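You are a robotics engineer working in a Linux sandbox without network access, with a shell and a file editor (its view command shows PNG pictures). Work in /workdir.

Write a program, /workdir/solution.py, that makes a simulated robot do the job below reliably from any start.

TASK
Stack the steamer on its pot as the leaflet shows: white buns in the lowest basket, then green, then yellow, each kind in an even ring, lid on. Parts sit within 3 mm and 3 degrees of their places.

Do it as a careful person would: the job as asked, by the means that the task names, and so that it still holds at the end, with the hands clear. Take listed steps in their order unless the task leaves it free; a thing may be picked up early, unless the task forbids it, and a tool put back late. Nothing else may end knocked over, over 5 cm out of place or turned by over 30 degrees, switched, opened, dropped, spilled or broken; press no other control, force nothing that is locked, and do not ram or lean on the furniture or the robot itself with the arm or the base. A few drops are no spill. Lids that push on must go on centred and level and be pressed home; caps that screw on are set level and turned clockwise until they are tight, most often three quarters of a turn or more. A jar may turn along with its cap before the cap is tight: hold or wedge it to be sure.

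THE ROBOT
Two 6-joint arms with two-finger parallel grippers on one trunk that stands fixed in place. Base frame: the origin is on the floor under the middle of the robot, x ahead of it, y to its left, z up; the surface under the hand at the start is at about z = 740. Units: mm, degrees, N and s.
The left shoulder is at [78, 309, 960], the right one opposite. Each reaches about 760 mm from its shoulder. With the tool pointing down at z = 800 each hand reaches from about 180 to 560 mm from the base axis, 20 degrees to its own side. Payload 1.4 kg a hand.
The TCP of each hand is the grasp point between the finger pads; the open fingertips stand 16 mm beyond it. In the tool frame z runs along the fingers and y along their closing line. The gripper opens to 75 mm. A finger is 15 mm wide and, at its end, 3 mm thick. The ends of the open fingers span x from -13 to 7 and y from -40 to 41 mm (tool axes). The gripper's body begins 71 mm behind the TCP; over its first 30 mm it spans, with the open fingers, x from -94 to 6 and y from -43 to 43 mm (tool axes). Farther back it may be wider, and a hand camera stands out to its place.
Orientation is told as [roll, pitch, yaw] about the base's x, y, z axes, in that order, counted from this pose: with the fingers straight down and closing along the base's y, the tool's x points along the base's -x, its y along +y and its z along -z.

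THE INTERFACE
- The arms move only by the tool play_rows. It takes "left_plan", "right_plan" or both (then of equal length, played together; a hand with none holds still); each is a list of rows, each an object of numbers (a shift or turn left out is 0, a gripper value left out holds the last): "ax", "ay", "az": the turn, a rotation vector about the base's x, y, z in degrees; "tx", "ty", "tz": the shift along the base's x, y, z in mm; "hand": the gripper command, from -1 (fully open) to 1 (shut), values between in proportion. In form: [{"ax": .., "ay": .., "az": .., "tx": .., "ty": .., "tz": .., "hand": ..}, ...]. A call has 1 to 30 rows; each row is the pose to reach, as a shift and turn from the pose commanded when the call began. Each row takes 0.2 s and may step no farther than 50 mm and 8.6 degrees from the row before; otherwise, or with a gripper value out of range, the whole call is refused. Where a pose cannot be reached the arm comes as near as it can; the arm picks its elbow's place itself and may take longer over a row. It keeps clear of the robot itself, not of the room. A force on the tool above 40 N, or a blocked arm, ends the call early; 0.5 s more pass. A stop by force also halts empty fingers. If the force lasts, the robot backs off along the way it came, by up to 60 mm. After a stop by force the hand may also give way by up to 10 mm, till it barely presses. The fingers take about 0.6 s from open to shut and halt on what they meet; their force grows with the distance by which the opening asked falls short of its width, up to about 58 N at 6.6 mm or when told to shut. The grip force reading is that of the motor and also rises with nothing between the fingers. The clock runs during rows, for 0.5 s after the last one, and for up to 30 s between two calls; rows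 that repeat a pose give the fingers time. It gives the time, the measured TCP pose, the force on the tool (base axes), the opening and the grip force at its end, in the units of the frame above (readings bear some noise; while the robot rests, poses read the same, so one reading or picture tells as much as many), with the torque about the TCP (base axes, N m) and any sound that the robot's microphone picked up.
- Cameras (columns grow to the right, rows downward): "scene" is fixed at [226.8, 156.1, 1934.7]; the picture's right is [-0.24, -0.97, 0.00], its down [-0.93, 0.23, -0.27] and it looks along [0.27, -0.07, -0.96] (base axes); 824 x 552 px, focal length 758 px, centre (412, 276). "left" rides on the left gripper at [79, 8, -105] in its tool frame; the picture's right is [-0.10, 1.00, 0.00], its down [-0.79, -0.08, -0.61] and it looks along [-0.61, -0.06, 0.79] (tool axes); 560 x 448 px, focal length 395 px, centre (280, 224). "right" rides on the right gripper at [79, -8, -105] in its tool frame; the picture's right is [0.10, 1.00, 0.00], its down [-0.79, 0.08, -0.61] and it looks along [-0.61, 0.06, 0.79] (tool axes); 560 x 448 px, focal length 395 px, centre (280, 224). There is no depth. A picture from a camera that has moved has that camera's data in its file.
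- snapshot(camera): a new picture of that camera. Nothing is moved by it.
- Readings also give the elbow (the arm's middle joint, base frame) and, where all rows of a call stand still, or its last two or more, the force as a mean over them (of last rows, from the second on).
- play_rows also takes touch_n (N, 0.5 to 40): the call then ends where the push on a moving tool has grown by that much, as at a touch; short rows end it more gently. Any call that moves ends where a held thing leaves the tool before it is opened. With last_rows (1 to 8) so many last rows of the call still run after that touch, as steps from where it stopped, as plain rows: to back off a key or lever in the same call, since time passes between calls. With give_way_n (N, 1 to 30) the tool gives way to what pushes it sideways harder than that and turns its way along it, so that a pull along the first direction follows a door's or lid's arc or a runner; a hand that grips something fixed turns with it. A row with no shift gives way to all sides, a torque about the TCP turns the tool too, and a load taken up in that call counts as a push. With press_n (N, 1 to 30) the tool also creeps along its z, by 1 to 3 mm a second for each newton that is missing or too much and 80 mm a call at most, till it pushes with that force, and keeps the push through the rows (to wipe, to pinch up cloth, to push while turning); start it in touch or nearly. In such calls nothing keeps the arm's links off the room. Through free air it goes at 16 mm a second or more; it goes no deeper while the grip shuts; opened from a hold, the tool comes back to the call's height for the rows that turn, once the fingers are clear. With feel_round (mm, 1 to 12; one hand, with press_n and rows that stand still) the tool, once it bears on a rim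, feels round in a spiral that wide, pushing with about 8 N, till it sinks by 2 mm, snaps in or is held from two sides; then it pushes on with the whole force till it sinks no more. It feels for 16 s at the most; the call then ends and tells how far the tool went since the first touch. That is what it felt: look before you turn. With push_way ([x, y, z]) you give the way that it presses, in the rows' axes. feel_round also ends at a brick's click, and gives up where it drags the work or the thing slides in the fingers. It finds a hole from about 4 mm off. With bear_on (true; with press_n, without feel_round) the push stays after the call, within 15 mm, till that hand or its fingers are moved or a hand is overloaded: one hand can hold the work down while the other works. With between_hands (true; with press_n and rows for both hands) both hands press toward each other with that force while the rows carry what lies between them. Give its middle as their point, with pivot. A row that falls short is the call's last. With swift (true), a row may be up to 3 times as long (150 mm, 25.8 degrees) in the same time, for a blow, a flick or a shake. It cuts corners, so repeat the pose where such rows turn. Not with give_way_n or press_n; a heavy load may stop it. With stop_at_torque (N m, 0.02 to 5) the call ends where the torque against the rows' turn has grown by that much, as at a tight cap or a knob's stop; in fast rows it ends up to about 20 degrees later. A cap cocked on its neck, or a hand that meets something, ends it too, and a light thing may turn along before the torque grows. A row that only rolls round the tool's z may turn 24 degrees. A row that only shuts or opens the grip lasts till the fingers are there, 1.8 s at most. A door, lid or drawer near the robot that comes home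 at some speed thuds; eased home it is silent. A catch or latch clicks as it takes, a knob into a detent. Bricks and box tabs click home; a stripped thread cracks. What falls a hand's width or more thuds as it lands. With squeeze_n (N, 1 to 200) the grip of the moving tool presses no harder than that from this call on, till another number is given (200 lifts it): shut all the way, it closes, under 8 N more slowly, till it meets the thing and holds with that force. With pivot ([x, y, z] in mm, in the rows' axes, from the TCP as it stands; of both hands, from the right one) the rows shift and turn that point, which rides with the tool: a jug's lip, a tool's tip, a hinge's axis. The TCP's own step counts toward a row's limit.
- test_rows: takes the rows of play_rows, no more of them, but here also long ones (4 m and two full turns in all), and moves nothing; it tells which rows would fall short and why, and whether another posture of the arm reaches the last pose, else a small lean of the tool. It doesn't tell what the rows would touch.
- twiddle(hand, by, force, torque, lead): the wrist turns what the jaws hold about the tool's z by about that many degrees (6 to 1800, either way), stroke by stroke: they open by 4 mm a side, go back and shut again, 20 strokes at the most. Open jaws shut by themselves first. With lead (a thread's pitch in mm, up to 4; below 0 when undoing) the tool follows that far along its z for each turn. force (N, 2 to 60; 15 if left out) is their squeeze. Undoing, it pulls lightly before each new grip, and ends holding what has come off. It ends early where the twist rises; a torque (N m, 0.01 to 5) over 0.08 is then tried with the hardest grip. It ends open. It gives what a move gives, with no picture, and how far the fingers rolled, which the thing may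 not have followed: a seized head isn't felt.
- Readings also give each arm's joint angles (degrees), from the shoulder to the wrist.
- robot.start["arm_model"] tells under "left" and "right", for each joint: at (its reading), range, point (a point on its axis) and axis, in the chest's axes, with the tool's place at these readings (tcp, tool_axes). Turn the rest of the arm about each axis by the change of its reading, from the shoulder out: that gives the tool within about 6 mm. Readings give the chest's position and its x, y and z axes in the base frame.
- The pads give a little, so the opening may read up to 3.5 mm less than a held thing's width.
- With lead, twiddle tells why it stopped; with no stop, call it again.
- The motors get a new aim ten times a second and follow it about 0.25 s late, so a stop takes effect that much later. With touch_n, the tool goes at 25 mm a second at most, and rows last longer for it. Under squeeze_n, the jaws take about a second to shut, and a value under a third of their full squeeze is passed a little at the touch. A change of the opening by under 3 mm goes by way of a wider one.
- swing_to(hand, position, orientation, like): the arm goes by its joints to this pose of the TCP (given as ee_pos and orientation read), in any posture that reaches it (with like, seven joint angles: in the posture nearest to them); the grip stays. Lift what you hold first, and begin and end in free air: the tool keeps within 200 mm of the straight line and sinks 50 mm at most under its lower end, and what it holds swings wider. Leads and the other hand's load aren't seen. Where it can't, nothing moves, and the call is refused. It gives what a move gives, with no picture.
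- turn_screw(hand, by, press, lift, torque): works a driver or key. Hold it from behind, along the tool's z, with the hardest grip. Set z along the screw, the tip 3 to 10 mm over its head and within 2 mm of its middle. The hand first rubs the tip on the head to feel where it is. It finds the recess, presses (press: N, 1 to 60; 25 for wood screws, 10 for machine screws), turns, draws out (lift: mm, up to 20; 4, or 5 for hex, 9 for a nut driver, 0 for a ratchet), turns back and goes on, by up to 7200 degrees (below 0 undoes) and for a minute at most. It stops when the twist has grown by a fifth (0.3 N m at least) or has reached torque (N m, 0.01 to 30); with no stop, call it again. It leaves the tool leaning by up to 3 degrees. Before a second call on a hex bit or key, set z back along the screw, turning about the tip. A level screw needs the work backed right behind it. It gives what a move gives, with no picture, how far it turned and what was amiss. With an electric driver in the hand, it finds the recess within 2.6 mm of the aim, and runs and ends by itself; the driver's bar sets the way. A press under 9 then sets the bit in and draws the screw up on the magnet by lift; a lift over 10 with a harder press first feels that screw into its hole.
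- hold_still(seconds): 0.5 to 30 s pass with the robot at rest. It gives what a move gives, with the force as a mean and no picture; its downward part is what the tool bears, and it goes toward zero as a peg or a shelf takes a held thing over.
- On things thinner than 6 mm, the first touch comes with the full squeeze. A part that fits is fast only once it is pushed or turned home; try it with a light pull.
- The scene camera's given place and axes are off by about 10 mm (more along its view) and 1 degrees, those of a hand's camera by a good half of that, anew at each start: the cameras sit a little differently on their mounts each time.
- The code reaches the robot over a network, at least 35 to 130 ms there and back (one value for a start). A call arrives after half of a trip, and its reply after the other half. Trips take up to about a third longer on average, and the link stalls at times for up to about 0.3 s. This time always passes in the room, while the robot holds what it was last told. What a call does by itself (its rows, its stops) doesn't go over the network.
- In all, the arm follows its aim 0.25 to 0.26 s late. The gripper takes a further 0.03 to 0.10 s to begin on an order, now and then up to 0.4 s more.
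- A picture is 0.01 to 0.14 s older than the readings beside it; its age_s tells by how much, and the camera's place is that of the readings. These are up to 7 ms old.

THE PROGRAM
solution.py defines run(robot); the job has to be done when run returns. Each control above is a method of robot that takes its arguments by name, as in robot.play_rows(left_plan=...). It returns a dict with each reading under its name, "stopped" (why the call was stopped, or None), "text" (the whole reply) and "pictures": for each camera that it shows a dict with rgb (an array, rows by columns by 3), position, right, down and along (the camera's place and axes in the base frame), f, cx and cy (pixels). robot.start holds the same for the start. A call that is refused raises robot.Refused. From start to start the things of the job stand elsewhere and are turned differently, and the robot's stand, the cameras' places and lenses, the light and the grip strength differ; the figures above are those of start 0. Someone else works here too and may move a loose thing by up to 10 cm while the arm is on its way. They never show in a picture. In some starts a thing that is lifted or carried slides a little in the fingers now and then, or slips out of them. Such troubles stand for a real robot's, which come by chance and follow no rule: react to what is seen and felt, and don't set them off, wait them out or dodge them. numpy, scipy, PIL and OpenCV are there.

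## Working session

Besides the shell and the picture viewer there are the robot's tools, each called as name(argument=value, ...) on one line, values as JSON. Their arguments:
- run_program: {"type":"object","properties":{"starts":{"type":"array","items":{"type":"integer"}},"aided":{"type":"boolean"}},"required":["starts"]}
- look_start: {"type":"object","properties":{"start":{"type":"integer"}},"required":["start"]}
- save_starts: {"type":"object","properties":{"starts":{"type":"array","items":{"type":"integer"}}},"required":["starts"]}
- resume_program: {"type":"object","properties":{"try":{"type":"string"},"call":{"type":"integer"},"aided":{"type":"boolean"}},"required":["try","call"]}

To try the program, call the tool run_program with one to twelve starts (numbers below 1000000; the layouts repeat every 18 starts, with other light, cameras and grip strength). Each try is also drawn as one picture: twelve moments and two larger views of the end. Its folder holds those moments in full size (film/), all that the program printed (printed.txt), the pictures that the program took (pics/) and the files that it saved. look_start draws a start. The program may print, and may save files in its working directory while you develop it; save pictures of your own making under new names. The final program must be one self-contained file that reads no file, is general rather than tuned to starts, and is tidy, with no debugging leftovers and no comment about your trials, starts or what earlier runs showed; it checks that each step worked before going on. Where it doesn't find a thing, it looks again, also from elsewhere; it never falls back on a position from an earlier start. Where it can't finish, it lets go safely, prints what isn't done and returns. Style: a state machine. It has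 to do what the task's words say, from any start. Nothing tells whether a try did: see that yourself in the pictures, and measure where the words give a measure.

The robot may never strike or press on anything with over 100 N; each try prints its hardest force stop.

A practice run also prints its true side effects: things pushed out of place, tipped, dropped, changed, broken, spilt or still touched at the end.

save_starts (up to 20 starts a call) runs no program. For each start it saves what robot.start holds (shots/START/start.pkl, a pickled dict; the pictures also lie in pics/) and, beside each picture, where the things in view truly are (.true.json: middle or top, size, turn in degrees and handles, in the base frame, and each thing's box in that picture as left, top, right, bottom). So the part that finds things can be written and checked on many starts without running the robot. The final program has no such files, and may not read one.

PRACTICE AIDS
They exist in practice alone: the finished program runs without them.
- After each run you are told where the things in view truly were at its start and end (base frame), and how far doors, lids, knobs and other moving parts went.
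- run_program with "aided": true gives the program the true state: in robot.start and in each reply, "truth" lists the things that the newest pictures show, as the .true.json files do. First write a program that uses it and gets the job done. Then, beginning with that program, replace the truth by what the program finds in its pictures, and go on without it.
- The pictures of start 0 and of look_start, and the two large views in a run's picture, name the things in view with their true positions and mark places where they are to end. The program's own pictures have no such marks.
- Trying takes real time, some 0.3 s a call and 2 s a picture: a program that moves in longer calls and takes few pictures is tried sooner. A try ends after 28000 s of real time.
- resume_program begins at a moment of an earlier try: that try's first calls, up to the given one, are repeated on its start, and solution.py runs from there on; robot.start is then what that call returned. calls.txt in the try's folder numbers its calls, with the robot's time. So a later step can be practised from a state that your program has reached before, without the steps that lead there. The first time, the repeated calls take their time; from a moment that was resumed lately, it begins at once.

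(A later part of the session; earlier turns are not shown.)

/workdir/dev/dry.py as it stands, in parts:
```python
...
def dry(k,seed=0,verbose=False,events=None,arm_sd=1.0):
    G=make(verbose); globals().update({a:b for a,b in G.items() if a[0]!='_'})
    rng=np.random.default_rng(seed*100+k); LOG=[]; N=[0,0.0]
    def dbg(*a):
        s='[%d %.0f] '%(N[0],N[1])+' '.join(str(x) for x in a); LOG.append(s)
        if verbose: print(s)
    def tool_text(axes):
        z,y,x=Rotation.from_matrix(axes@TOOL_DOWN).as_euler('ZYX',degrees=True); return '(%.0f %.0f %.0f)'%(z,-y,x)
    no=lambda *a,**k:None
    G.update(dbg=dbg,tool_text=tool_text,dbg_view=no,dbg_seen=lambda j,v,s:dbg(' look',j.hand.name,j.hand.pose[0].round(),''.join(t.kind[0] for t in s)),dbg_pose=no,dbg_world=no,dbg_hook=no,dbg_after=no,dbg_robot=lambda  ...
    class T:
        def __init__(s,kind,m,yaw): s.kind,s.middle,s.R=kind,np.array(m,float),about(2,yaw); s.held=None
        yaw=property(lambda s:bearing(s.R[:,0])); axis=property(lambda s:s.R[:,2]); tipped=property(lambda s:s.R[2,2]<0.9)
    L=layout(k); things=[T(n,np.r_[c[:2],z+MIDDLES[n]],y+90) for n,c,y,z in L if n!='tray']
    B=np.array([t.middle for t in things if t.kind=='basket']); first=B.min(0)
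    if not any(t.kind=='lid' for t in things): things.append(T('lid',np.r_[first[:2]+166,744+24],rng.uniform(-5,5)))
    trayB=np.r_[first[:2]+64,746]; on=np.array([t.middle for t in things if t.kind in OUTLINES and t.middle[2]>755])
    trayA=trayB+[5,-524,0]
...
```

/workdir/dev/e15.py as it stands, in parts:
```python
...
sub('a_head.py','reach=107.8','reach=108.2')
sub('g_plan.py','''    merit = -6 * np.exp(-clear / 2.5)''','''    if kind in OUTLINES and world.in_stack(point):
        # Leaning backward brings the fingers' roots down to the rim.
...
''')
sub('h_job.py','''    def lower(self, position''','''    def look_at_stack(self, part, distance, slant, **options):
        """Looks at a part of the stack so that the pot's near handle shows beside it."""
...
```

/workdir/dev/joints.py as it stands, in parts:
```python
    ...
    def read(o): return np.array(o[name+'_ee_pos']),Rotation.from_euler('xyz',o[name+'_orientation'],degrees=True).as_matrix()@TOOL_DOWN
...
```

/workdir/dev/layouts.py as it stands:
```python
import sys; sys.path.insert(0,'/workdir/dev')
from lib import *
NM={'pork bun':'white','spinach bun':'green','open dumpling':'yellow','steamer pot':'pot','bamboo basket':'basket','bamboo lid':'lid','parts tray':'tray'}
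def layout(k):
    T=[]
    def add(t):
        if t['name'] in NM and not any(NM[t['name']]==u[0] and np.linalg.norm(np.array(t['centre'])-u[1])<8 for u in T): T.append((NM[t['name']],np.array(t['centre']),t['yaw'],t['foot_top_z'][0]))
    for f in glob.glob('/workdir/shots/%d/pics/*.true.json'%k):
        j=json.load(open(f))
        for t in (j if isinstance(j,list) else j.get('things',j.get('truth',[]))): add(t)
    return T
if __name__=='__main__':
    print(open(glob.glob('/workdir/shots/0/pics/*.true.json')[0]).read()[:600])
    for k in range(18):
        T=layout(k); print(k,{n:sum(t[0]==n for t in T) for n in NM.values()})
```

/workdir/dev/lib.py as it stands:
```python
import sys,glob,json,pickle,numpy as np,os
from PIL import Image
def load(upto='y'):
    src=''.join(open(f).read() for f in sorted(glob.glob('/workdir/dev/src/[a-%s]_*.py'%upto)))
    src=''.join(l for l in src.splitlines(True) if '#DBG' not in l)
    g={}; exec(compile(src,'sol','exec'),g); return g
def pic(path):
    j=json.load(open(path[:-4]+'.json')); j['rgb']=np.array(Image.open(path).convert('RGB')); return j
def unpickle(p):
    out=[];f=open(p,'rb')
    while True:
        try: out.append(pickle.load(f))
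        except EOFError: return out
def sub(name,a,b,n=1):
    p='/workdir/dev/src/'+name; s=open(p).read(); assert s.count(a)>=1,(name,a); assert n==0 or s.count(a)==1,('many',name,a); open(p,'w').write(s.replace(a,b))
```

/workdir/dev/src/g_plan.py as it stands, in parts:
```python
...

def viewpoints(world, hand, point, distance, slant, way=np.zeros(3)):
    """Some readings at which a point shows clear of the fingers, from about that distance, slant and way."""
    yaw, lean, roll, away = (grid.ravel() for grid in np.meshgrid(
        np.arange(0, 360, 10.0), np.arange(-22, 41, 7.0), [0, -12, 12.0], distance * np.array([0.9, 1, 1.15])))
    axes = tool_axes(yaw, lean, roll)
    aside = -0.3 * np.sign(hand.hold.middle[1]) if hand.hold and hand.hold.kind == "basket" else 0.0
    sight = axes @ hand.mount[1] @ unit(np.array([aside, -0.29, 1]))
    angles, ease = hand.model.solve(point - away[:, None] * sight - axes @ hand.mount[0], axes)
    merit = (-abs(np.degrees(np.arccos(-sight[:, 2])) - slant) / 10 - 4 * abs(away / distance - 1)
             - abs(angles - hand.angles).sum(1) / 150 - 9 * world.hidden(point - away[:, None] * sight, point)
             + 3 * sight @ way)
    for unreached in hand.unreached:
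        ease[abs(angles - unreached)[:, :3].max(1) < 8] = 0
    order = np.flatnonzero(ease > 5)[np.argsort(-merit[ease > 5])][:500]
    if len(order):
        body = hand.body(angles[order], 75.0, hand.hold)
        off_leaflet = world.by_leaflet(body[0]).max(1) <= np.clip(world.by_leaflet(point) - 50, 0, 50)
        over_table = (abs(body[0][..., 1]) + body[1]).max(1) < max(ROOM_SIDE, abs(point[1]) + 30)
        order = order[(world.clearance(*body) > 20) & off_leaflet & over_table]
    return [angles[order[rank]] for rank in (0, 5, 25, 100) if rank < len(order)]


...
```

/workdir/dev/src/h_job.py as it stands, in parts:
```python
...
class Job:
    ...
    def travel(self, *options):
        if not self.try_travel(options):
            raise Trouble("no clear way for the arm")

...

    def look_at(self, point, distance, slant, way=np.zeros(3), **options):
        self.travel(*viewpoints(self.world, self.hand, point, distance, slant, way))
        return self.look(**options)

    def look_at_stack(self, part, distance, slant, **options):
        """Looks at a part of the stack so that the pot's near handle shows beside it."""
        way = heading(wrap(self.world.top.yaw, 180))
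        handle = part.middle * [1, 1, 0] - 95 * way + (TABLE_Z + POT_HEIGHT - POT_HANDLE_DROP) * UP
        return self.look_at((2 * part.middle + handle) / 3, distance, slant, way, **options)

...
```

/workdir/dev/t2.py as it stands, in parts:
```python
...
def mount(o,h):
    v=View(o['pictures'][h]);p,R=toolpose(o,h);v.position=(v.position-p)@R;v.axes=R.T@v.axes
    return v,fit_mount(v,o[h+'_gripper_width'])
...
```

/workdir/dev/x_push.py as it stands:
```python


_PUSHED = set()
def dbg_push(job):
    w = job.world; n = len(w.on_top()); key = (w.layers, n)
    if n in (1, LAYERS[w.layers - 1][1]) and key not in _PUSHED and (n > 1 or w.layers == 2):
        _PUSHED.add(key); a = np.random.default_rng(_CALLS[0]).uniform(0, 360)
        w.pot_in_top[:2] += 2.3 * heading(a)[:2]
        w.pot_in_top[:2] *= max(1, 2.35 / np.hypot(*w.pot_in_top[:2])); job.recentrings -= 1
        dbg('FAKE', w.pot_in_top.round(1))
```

```bash
cd /workdir/dev; sed -n 150,200p dry.py | cut -c1-260
```

```text
        t=min(things,key=lambda t:np.linalg.norm(t.middle-middle)); return t.axis if t.tipped else UP
    def track(view,kind,middle,axis):
        t=min((t for t in things if t.kind==kind),key=lambda t:np.linalg.norm(seen_as(view,t)[0]-middle)); f=fit_of(view,t,0.25)
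        if np.linalg.norm(f.origin-middle)>15: f.support=0.1
        return f
    real_under=G.setdefault('_real_under',G['pot_under'])
    def under2(view,middle,height,expected):
        G['fit_shape']=lambda v,sh,st,*a:(np.array(st),1.)
        if real_under(view,middle,height,expected) is None: return None
        m,R=seen_as(view,pot); d=m-middle; return np.r_[d[:2]+rng.normal(size=2)*0.2,expected[2]+wrap(bearing(R[:,0])-expected[2],180)]
    G.update(fit_rim_edges=lambda v,r,f,*a:rim(v,'basket',f.origin,UP,0.3) or rim(v,'lid',f.origin,UP,0.3),pot_under=under2,track_bun=track,has_colour=lambda *a:True,find_buns=find_buns,rim_spots=rim_spots,weave_yaw=lambda v,f:0. if f.t.kind=='lid' else None,f
    YAW_FINDERS.update(pot=yaw,basket=yaw,lid=yaw); World._rim=staticmethod(rim); World.map_surfaces=surfaces; Hold._measure_round=measure_round
    t0=time.time(); said=[]; G['print']=said.append
    j=Job(robot); job[0]=j
    for h in j.hands.values(): h.mount_support=1
    try: j.run()
    except Exception: said.append(traceback.format_exc())
    stack=sorted((t for t in things if np.hypot(*(t.middle-pot.middle)[:2])<60),key=lambda t:t.middle[2])
    print('layout',k,said,'calls',N[0],'t %.0f'%N[1],'cpu %.0f'%(time.time()-t0),'takes',j.takes,'setbacks',j.setbacks,'worst',np.round(worst[0],1),worst[1],''.join(t.kind[0].upper() if t.tipped else t.kind[0] for t in stack),flush=True)
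    if not verbose:
        out={}
        for s in LOG:
            if any(w in s for w in('TIER','TROUBLE','TOUCH','REACH','route score','SHORT','STATE search','STATE examine','EVENT','found None')):
                c,rest=s.split('] ',1); key=re.sub(r'[-\d.]+','',rest).strip()[:200]; num=re.findall(r'-?\d+\.\d',rest)
                out.setdefault(key,[]).append(c[1:].split()[0]+(':'+num[0] if num else ''))
        for a,b in out.items(): print('    ',a,len(b),' '.join(b[:12]))
    return j,things,LOG
if __name__=='__main__':
    ks=range(18) if sys.argv[1]=='all' else [int(x) for x in sys.argv[1].split(',')]
    for k in ks: dry(k,int(sys.argv[2]) if len(sys.argv)>2 else 0,'v' in sys.argv,0.1 if 'e' in sys.argv else None)
```

```bash
cd /workdir/dev; python3 - <<'EOF'
s=open('dry.py').read()
s=s.replace("dbg_after=no,","dbg_after=no,dbg_push=no,_CALLS=N,")
s=s.replace("    class T:\n","    if 'p' in sys.argv: exec(open('/workdir/dev/x_push.py').read(),G)\n    class T:\n",1)
s=s.replace("'EVENT','found None')","'EVENT','found None','PINCH','FAKE')")
open('dry.py','w').write(s)
EOF
(python3 dry.py 0,2,4,6,8,10,12,14,16 1 p > /tmp/a.txt 2>&1 &  python3 dry.py 1,3,5,7,9,11,13,15,17 1 p > /tmp/b.txt 2>&1; wait); cat /tmp/a.txt /tmp/b.txt | grep -vE "route score|examine|SHORT" | cut -c1-170 | head -100
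```

```text
layout 0 ['The steamer is stacked and filled.'] calls 751 t 1276 cpu 37 takes 31 setbacks 0 worst -1.0 97 pwwwwwbgggggbyyyybl
     pot basket  expected [   ] found None yaw  True 2 72:-0.4 91:-0.4
     FAKE [  ] 1 167:1.6
     PINCH [   ] (  ) [  ] 1 167:1.6
     pot basket  expected [    ] found None yaw  True 3 180:1.6 199:1.6 218:1.6
     PINCH [    ] (  ) [  ] 1 237:-1.5
     TIER 2 269:1.2 555:1.2
     FAKE [   ] 1 369:0.8
     PINCH [     ] (  ) [    ] 3 369:0.8 382:-1.1 710:-1.1
     FAKE [     ] 1 529:1.5
     PINCH [   ] (  ) [    ] 1 529:1.5
     PINCH [    ] (  ) [   ] 1 542:-0.7
     FAKE [    ] 1 697:2.3
     PINCH [   ] (  ) [   ] 1 697:2.3
layout 2 ['The steamer is stacked and filled.'] calls 672 t 1113 cpu 26 takes 22 setbacks 0 worst 0.9 270 pwwwwwbgggggbyyyybl
     STATE search 1 23
     TIER 2 262:-0.5 584:1.2
     FAKE [    ] 2 283:0.2 620:2.2
     PINCH [     ] (  ) [    ] 3 283:0.1 296:-0.1 633:-1.6
     pot basket  expected [    ] found None yaw  True 1 356:-0.5
     FAKE [   ] 1 356:-0.5
     FAKE [     ] 1 471:-2.2
     PINCH [     ] (  ) [      ] 1 471:-2.2
     PINCH [      ] (  ) [    ] 1 484:1.5
     PINCH [      ] (  ) [     ] 1 620:2.1
layout 4 ['The steamer is stacked and filled.'] calls 753 t 1289 cpu 34 takes 36 setbacks 2 worst 1.6 482 pwwwwwbgggggbyyyybl
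     pot basket  expected [    ] found None yaw  True 8 77:0.3 98:0.3 117:0.3 173:0.5 286:0.1 305:-2.3 476:-1.8 495:-1.8
     FAKE [  ] 1 173:2.6
     pot basket  expected [  ] found None yaw  True 1 192:2.6
     TIER 2 192:1.2 476:1.2
     pot basket  expected [     ] found None yaw  False 1 236:0.4
     FAKE [     ] 1 286:-2.3
     pot basket  expected [   ] found None yaw  True 2 343:-0.2 382:-0.2
     pot basket  expected [     ] found None yaw  True 1 457:-0.2
     FAKE [    ] 2 457:-1.8 699:0.1
     TROUBLE no clear way for the arm 2 547 549
     PINCH [     ] (  ) [    ] 1 699:0.1
     PINCH [   ] (  ) [    ] 1 712:0.3
layout 6 ['The steamer is stacked and filled.'] calls 658 t 1089 cpu 23 takes 21 setbacks 0 worst -0.4 177 pwwwwwbgggggbyyyybl
     STATE search 1 23
     FAKE [    ] 3 247:0.1 337:2.3 476:2.2
     PINCH [     ] (  ) [    ] 2 247:0.1 337:2.3
     TIER 1 260:1.2
     PINCH [   ] (  ) [   ] 1 279:0.5
     PINCH [     ] (  ) [   ] 1 350:-0.5
     PINCH [   ] (  ) [    ] 2 476:2.2 605:2.6
     PINCH [    ] (  ) [    ] 2 489:-2.8 618:-1.9
     FAKE [   ] 1 605:2.6
layout 8 ['The steamer is stacked and filled.'] calls 725 t 1163 cpu 38 takes 27 setbacks 0 worst 1.2 504 pwwwwwbgggggbyyyybl
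     STATE search 1 23
     pot basket  expected [    ] found None yaw  True 4 175:-0.1 374:-1.9 406:1.5 444:0.4
     pot basket  expected [     ] found None yaw  True 1 278:0.2
     FAKE [   ] 3 278:-0.5 361:-1.9 672:-1.8
     pot basket  expected [   ] found None yaw  True 1 297:-0.5
     PINCH [     ] (  ) [    ] 2 361:-1.9 393:1.5
     TIER 1 498:-0.5
     pot basket  expected [  ] found None yaw  True 1 533:0.4
     FAKE [  ] 1 533:-2.2
     PINCH [    ] (  ) [   ] 1 672:-1.8
     PINCH [    ] (  ) [    ] 1 685:1.6
layout 10 ['The steamer is stacked and filled.'] calls 694 t 1160 cpu 25 takes 22 setbacks 0 worst 0.9 493 pwwwwwbgggggbyyyybl
     STATE search 1 23
     FAKE [    ] 2 261:-1.2 350:-1.3
     PINCH [      ] (  ) [    ] 1 261:-1.2
     PINCH [     ] (  ) [     ] 1 293:1.2
     PINCH [      ] (  ) [     ] 1 350:-1.3
     PINCH [     ] (  ) [    ] 3 363:-1.5 474:0.3 506:-0.7
     FAKE [   ] 2 474:0.2 642:-2.3
     TIER 1 487:1.2
     PINCH [    ] (  ) [   ] 1 642:-2.3
     PINCH [   ] (  ) [    ] 1 655:2.5
layout 12 ['The steamer is stacked and filled.'] calls 674 t 1222 cpu 29 takes 26 setbacks 0 worst 1.0 671 pwwwwwbgggggbyyyybl
     FAKE [   ] 3 193:-2.3 412:-0.5 620:1.4
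     PINCH [    ] (  ) [    ] 1 193:-2.3
     PINCH [      ] (  ) [      ] 1 206:-0.1
     FAKE [    ] 1 270:-1.7
     PINCH [     ] (  ) [     ] 1 270:-1.7
     PINCH [      ] (  ) [     ] 1 283:1.7
     PINCH [    ] (  ) [   ] 1 412:-0.6
     TIER 1 425:0.9
     PINCH [   ] (  ) [    ] 1 444:1.1
     PINCH [     ] (  ) [    ] 2 620:1.4 633:-1.6
layout 14 ['The steamer is stacked and filled.'] calls 831 t 1440 cpu 38 takes 34 setbacks 0 worst -1.6 184 pwwwwwbgggggbyyyybl
     pot basket  expected [     ] found None yaw  False 1 53:0.4
     pot basket  expected [   ] found None yaw  True 5 84:0.6 103:0.6 354:-1.5 373:-1.5 392:-1.5
     FAKE [    ] 1 214:1.9
     PINCH [   ] (  ) [   ] 2 214:1.9 505:1.9
     pot basket  expected [  ] found None yaw  True 5 227:1.9 246:1.9 265:1.9 284:1.9 303:1.9
     TIER 2 303:1.2 322:1.2
     PINCH [    ] (  ) [   ] 1 341:-1.5
     FAKE [  ] 2 492:-2.3 618:-2.2
     PINCH [    ] (  ) [    ] 2 492:-2.3 618:-2.2
     PINCH [   ] (  ) [  ] 1 631:2.2
     FAKE [     ] 1 778:-0.3
     PINCH [     ] (  ) [   ] 1 778:-0.3
     PINCH [     ] (  ) [    ] 1 791:0.2
layout 16 ['The steamer is stacked and filled.'] calls 780 t 1394 cpu 37 takes 32 setbacks 0 worst -1.9 495 pwwwwwbgggggbyyyybl
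     pot basket  expected [     ] found None yaw  False 1 53:0.2
     pot basket  expected [    ] found None yaw  True 4 83:-0.3 121:-0.3 247:-1.4 266:-1.4
     FAKE [    ] 3 215:2.1 347:-0.4 527:-2.3
```

```bash
cd /workdir/dev; (python3 dry.py 4,14 1 v > /tmp/a.txt 2>&1 &  python3 dry.py 8,0 1 v > /tmp/b.txt 2>&1; wait); cat > /tmp/f.py <<'EOF'
import sys,re
prev=''
for l in sys.stdin:
    if ' look ' in l: prev=l
    if '  pot ' in l and 'expected' in l: print(l.split()[4],'NONE' if 'None' in l else 'ok', prev.split('left')[1].strip()[:60])
EOF
sed -i "s/dbg(' look',j.hand.name,j.hand.pose\[0\].round(),/dbg(' look',j.hand.name,j.hand.pose[0].round(),tool_text(j.hand.pose[1]),j.world.top and (v.position-j.world.top.middle).round(),/" dry.py; (python3 dry.py 4,14 1 v > /tmp/a.txt 2>&1 &  python3 dry.py 8,0 1 v > /tmp/b.txt 2>&1; wait); cat /tmp/a.txt /tmp/b.txt | python3 /tmp/f.py | sed 's/\] [a-z]*$/]/; s/\[[^(]*(/(/' | sort | uniq -c | head -70
```

```text
      1 0 NONE (-0 -1 -0) [-117.    8.  208.]
      1 0 NONE (-40 -8 12) [-100.    6.  214.]
      1 0 NONE (30 -15 -12) [-84.  34. 215.]
      1 0 NONE (30 -15 -12) [-84.  34. 216.]
      1 0 NONE (40 -15 -12) [-89.  24. 215.]
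      1 0 NONE (50 -15 -12) [-92.  14. 215.]
      1 0 NONE (50 -15 -12) [-93.  14. 215.]
      1 0 NONE (50 -15 -12) [-93.  14. 216.]
      1 0 NONE (50 -15 -12) [-93.  14. 264.]
      1 0 NONE (50 -15 -12) [-94.  13. 215.]
      1 0 NONE (50 -15 -12) [-94.  13. 216.]
      1 0 ok (-100 -8 12) [-60.  62. 214.]
      1 0 ok (-60 -8 12) [-94.  29. 262.]
      1 0 ok (-90 -8 12) [-71.  56. 262.]
      1 0 ok (60 -15 -12) [-104.    4.  296.]
      2 0 ok (60 -15 -12) [-94.   3. 215.]
      1 0 ok (60 -15 -12) [-94.   3. 216.]
      2 0 ok (60 -15 -12) [-95.   2. 215.]
      1 0 ok (60 -15 -12) [-95.   2. 264.]
      1 0 ok (70 -15 -12) [-94.  -8. 215.]
      1 0 ok (70 -15 -12) [-94.  -9. 215.]
      1 0 ok (70 -15 -12) [-94.  -9. 216.]
      1 0 ok (70 -15 -12) [-95.  -9. 215.]
      1 1 NONE (-0 -1 -0) [-117.    8.  193.]
      1 1 NONE (20 -8 -12) [-104.   33.  195.]
      1 1 NONE (40 -15 -12) [-89.  25. 200.]
      1 1 NONE (50 -15 -12) [-92.  14. 248.]
      1 1 NONE (50 -15 -12) [-93.  13. 200.]
      1 1 ok (-50 -8 12) [-98.  18. 198.]
      1 1 ok (-70 -8 12) [-88.  40. 198.]
      1 1 ok (-80 -8 12) [-80.  49. 198.]
      1 1 ok (50 -15 -12) [-101.   15.  281.]
      2 1 ok (50 -15 -12) [-92.  14. 200.]
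      4 1 ok (60 -15 -12) [-94.   3. 200.]
      2 1 ok (60 -15 -12) [-95.   2. 199.]
      1 1 ok (60 -15 -12) [-95.   2. 200.]
      1 1 ok (60 -15 -12) [-95.   2. 248.]
      1 1 ok (60 -15 -12) [-95.   3. 200.]
      1 1 ok (60 -15 -12) [-95.   3. 248.]
      2 1 ok (70 -15 -12) [-94.  -8. 200.]
      1 1 ok (70 -15 -12) [-94.  -9. 248.]
      1 1 ok (70 -15 -12) [-95.  -9. 199.]
      1 2 ok (-60 -8 12) [-94.  29. 231.]
      1 2 ok (-70 -8 12) [-88.  40. 182.]
      2 2 ok (50 -15 -12) [-92.  14. 184.]
      2 2 ok (50 -15 -12) [-93.  14. 184.]
      1 2 ok (50 -15 -12) [-93.  15. 233.]
      4 2 ok (70 -15 -12) [-94.  -8. 184.]
      1 2 ok (70 -15 -12) [-94.  -8. 232.]
      2 2 ok (70 -15 -12) [-94.  -9. 184.]
      4 2 ok (70 -15 -12) [-95.  -9. 184.]
      1 2 ok (70 -15 -12) [-95.  -9. 232.]
      1 2 ok (80 -15 -12) [-92. -19. 184.]
      1 3 ok (-110 -15 12) [-58.  41. 200.]
      1 3 ok (-130 -22 12) [-63.  24. 202.]
      1 3 ok (100 -22 -12) [-87. -10. 199.]
      1 3 ok (50 -15 -12) [-93.  14. 197.]
```

```bash
cd /workdir/dev; cat > e16.py <<'EOF'
from lib import sub
sub('g_plan.py','''def viewpoints(world, hand, point, distance, slant, way=np.zeros(3)):
    """Some readings at which a point shows clear of the fingers, from about that distance, slant and way."""''',
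'''def viewpoints(world, hand, point, distance, slant, way=np.zeros(3), beside=None):
    """Some readings at which a point, and one beside it, show from about that distance, slant and way."""''')
sub('g_plan.py','''    for unreached in hand.unreached:''','''    if beside is not None:
        _, down, along = np.einsum("ni,nij->jn", beside - point + away[:, None] * sight, axes @ hand.mount[1])
        merit -= 20 * np.maximum(abs(down / along + 0.2) - 0.26, 0)
    for unreached in hand.unreached:''')
sub('h_job.py','''        return self.look_at((2 * part.middle + handle) / 3, distance, slant, way, **options)''','''        return self.look_at((2 * part.middle + handle) / 3, distance, slant, way, handle, **options)''')
sub('h_job.py','''    def look_at(self, point, distance, slant, way=np.zeros(3), **options):
        self.travel(*viewpoints(self.world, self.hand, point, distance, slant, way))''','''    def look_at(self, point, *stance, **options):
        self.travel(*viewpoints(self.world, self.hand, point, *stance))''')
EOF
python3 e16.py; (python3 dry.py 0,2,4,6,8,10,12,14,16 1 v > /tmp/a.txt 2>&1 &  python3 dry.py 1,3,5,7,9,11,13,15,17 1 v > /tmp/b.txt 2>&1; wait); cat /tmp/a.txt /tmp/b.txt | python3 /tmp/f.py | sed 's/\] [a-z]*$/]/; s/\[[^(]*(/(/' > /tmp/c.txt; grep -c ok /tmp/c.txt; grep NONE /tmp/c.txt | sort | uniq -c | head; grep -h "^layout" /tmp/a.txt /tmp/b.txt | cut -c1-150; cut -d'[' -f1 /tmp/c.txt | cut -c3- | sort | uniq -c | sort -rn | head -14; grep -h TROUBLE /tmp/a.txt /tmp/b.txt | head
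```

```text
324
      1 0 NONE (-50 -8 12) [-98.  22. 214.]
      1 3 NONE (-120 -8 12) [-38.  68. 195.]
      1 3 NONE (-140 -15 12) [-37.  54. 233.]
layout 0 ['The steamer is stacked and filled.'] calls 514 t 907 cpu 23 takes 24 setbacks 0 worst -0.8 97 pwwwwwbgggggbyyyybl
layout 2 ['The steamer is stacked and filled.'] calls 556 t 951 cpu 22 takes 20 setbacks 0 worst 0.9 270 pwwwwwbgggggbyyyybl
layout 4 ['The steamer is stacked and filled.'] calls 593 t 1048 cpu 31 takes 29 setbacks 2 worst 2.8 263 pwwwwwbgggggbyyyybl
layout 6 ['The steamer is stacked and filled.'] calls 532 t 907 cpu 20 takes 20 setbacks 0 worst -0.4 177 pwwwwwbgggggbyyyybl
layout 8 ['The steamer is stacked and filled.'] calls 577 t 961 cpu 29 takes 22 setbacks 0 worst 1.7 402 pwwwwwbgggggbyyyybl
layout 10 ['The steamer is stacked and filled.'] calls 551 t 939 cpu 18 takes 20 setbacks 0 worst 3.6 320 pwwwwwbgggggbyyyybl
layout 12 ['The steamer is stacked and filled.'] calls 551 t 1015 cpu 23 takes 25 setbacks 0 worst 1.0 548 pwwwwwbgggggbyyyybl
layout 14 ['The steamer is stacked and filled.'] calls 553 t 989 cpu 27 takes 25 setbacks 0 worst -2.4 320 pwwwwwbgggggbyyyybl
layout 16 ['The steamer is stacked and filled.'] calls 597 t 1098 cpu 29 takes 28 setbacks 0 worst -2.0 366 pwwwwwbgggggbyyyybl
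layout 1 ['The steamer is stacked and filled.'] calls 530 t 905 cpu 18 takes 19 setbacks 0 worst 1.9 348 pwwwwwbgggggbyyyybl
layout 3 ['The steamer is stacked and filled.'] calls 525 t 931 cpu 24 takes 24 setbacks 0 worst 1.5 83 pwwwwwbgggggbyyyybl
layout 5 ['The steamer is stacked and filled.'] calls 596 t 1103 cpu 35 takes 28 setbacks 0 worst 3.0 491 pwwwwwbgggggbyyyybl
layout 7 ['The steamer is stacked and filled.'] calls 497 t 891 cpu 22 takes 23 setbacks 0 worst 1.3 254 pwwwwwbgggggbyyyybl
layout 9 ['The steamer is stacked and filled.'] calls 489 t 847 cpu 22 takes 22 setbacks 0 worst 1.3 432 pwwwwwbgggggbyyyybl
layout 11 ['The steamer is stacked and filled.'] calls 452 t 774 cpu 16 takes 20 setbacks 0 worst -3.1 195 pwwwwwbgggggbyyyybl
layout 13 ['The steamer is stacked and filled.'] calls 512 t 901 cpu 16 takes 18 setbacks 0 worst 2.0 323 pwwwwwbgggggbyyyybl
layout 15 ['The steamer is stacked and filled.'] calls 507 t 895 cpu 26 takes 23 setbacks 0 worst 1.9 178 pwwwwwbgggggbyyyybl
layout 17 ['The steamer is stacked and filled.'] calls 527 t 907 cpu 20 takes 19 setbacks 0 worst 2.4 197 pwwwwwbgggggbyyyybl
    114 ok (60 -15 -12) 
     94 ok (70 -15 -12) 
     38 ok (80 -15 -12) 
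     17 ok (-80 -8 12) 
     16 ok (-70 -8 12) 
     12 ok (-60 -8 12) 
      7 ok (-90 -8 12) 
      5 ok (90 -15 -12) 
      5 ok (100 -15 -12) 
      5 ok (-50 -8 12) 
      4 ok (-100 -8 12) 
      2 ok (-130 -22 12) 
      1 ok (100 -22 -12) 
      1 ok (-60 -1 12) 
[413 723] TROUBLE no clear way for the arm 
[415 725] TROUBLE no clear way for the arm 
```

```bash
cd /workdir/dev; grep -n -B22 -A22 -m1 "TROUBLE no clear" /tmp/a.txt | cut -c1-170; awk '/^layout 9/{f=1} f' /tmp/b.txt | grep -m1 -B8 -A3 "TOUCH" | cut -c1-170
```

```text
1681-[393 685] STATE seat
1682-[394 686]   slide [ 1.8  1.5 -2.7] [-3.2  4.9 -0.6] err [-0.  0. -0.] lag [ 0. -0.  0.]
1683-[395 687]   slide [ 0.3 -0.5 -8.9] [-0. -0. -0.] err [-0.  0. -0.] lag [ 0. -0.  0.]
1684-[396 688]   slide [ 2.3  1.6 -0. ] [ 0. -0.  0.] err [-0.  0. -0.] lag [ 0. -0.  0.]
1685-[397 689]   slide [-2.8 -2.7 -7. ] [ 1.6 -2.4  0.3] err [-0.  0. -0.] lag [ 0. -0.  0.]
1686-[398 690]   slide [-0.8 -1.4 -8.7] [ 1.6 -2.4  0.3] err [-0.  0. -0.] lag [ 0. -0.  0.]
1687-[399 692]   slide [-0.1  0.2  3.5] [ 0. -0.  0.] err [-0.  0. -0.] lag [ 0. -0.  0.]
1688-[399 692] STATE release
1689-[401 694]   slide [-0.3  0.6 12. ] [0. 0. 0.] err [-0.  0. -0.] lag [ 0. -0.  0.]
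1690-[402 695]   slide [-0.4  0.7 13.9] [0. 0. 0.] err [-0.  0. -0.] lag [ 0. -0.  0.]
1691-[402 695] STATE check_seat
1692-[405 702]  look left [ 384.   58. 1030.] (60 -15 -12) [-94.   3. 233.] b
1693-[405 702]   pot basket 2 expected [ 0.2 -0.1  0.8] found [ 0.  -0.   0.7] yaw 0.9 False
1694-[405 702] CHECK basket 1 [-0.2  0.1  0.2] pot [ 0.  -0.  -0.2] True [0. 0. 1.]
1695-[405 702] STATE choose
1696-[405 702] STATE examine
1697-[409 711]  look right [ 263. -313.  843.] (-60 20 -12) [-213. -245.  -44.] y
1698-[411 717]  look right [ 236. -383.  845.] (30 20 12) [-268. -490.  -47.] yyyy
1699-[411 717] STATE choose
1700-[412 722] CHOSEN left yellow [ 473.9 -108.5  757. ] tool (0 25 0) in tool [ 2.1  0.  11.7] goal [396.5  26.5 926.2] None
1701-[412 722] STATE approach
1702-[413 723]   route score -inf
1703:[413 723] TROUBLE no clear way for the arm 
1704-[413 723] STATE recover
1705-[414 724]   slide [-0.4 -0.3 14.9] [-0.  0. -0.] err [-0. -0. -0.] lag [ 0. -0.  0.]
1706-[414 724] STATE choose
1707-[414 724] CHOSEN left yellow [ 473.9 -108.5  757. ] tool (0 25 0) in tool [ 2.1  0.  11.7] goal [396.5  26.5 926.2] None
1708-[414 724] STATE approach
1709-[415 725]   route score -inf
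1710-[415 725] TROUBLE no clear way for the arm 
1711-[415 725] STATE recover
1712-[415 725]   SHORT 0.5
1713-[416 726]   slide [-0.4 -0.3 14.9] [-0.  0. -0.] err [-0.  -0.  -7.5] lag [ 0. -0.  0.]
1714-[416 726] STATE choose
1715-[417 727] CHOSEN right yellow [ 473.9 -108.5  757. ] tool (30 10 0) in tool [ 0.3 -0.  12.5] goal [ 292. -112.  757.] None
1716-[417 727] STATE approach
1717-[421 740]  look right [ 472. -109.  810.] (30 10 -0) [ -32. -193.  -61.] yy
1718-[421 740] STATE take
1719-[422 741]   slide [  0.8  -0.1 -20.3] [ 0.  0. -0.] err [-0. -0. -0.] lag [0. 0. 0.]
1720-[423 742]   slide [  0.5   0.1 -12.2] [-0.  0.  0.] err [-0. -0. -0.] lag [0. 0. 0.]
1721-[424 743]   slide [ 0.3  0.1 -8.1] [-0.  0.  0.] err [-0. -0. -0.] lag [0. 0. 0.]
1722-[426 746]   slide [-1.6 -0.4 40.3] [ 0. -0. -0.] err [-0. -0. -0.] lag [0. 0. 0.]
1723-[426 746] STATE carry
1724-[426 746]   set-down yaw 6.0 clear 14.1 tool (36 10 0)
1725-[426 746]   low yellow 247 [ 877 1033 1057 1059 1060 1059 1057 1054  857] [877 889 903 952 952 952 924 882 821]
[188 323]  look left [261. 198. 832.] (10 20 12) [-306.  -19.   -2.] bg
[188 323] STATE choose
[188 323] CHOSEN left green [540.8  45.7 756.8] tool (-114 -10 7) in tool [ 0.   0.  10.4] goal [430.9 205.3 879.1] None
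[188 323] STATE approach
[192 333]  look left [539.  45. 807.] (-114 -10 7) [ 96. -83.  20.] gg
[192 333] STATE take
[193 335]   slide [  0.6  -0.6 -20.2] [ 0.  0. -0.] err [-0.  0. -0.] lag [0. 0. 0.]
[194 336]   slide [  0.4  -0.2 -12.2] [-0. -0.  0.] err [-0.  0. -0.] lag [0. 0. 0.]
[195 338] TOUCH -3.1
[195 338]   slide [ 0.2 -0.1 -8. ] [0. 0. 0.] err [-0.  0. -0.] lag [0. 0. 0.]
[196 339] TOUCH -3.1
[196 339]   slide [ 0.  -0.  -1.5] [0. 0. 0.] err [-0.  0. -0.] lag [0. 0. 0.]
```

```bash
cd /workdir; python3 dev/build.py x_push.py 2>&1 | tail -1 || true; tail -5 solution.py; rm -rf dev/src_026; cp -r dev/src dev/src_026; cat dev/build.py | head -20; df -h /workdir | tail -1
```

```text
FileNotFoundError: [Errno 2] No such file or directory: 'x_push.py'
    dbg('  trays', [(c.round(0).tolist(), round(bearing(m[:, 0]))) for c, m in job.world.trays])
    for h in job.hands.values(): dbg('  errors', h.name, job.world.belief.mean[h.model.indices].round(1).tolist(), h.mount[0].round(1), h.mount_support)
    _pickle.dump(dict(mean=job.world.belief.mean, cov=job.world.belief.cov, things=[(t.kind, t.indices) for t in job.world.things], trays=job.world.trays, table=job.world.table, mounts={n: h.mount for n, h in job.hands.items()}), open('world.pkl', 'wb'))
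def dbg_hook(job): pass
def dbg_after(job): pass
import sys,glob,os
os.chdir('/workdir')
final='final' in sys.argv
src=''.join(open(f).read() for f in sorted(glob.glob('dev/src/[a-y]_*.py')))
if final: src=''.join(l for l in src.splitlines(True) if '#DBG' not in l)
else:
    src+=open('dev/src/z_dev.py').read()
    for a in sys.argv[1:]: src+='\n'+open(a).read()
open('solution.py','w').write(src);compile(src,'solution.py','exec');print(len(src.splitlines()),'lines')
/dev/vda        252G  2.7G   79G   4% /
```

```bash
cd /workdir; python3 dev/build.py dev/x_push.py; tail -3 solution.py
```

```text
2584 lines
        w.pot_in_top[:2] += 2.3 * heading(a)[:2]
        w.pot_in_top[:2] *= max(1, 2.35 / np.hypot(*w.pot_in_top[:2])); job.recentrings -= 1
        dbg('FAKE', w.pot_in_top.round(1))
```

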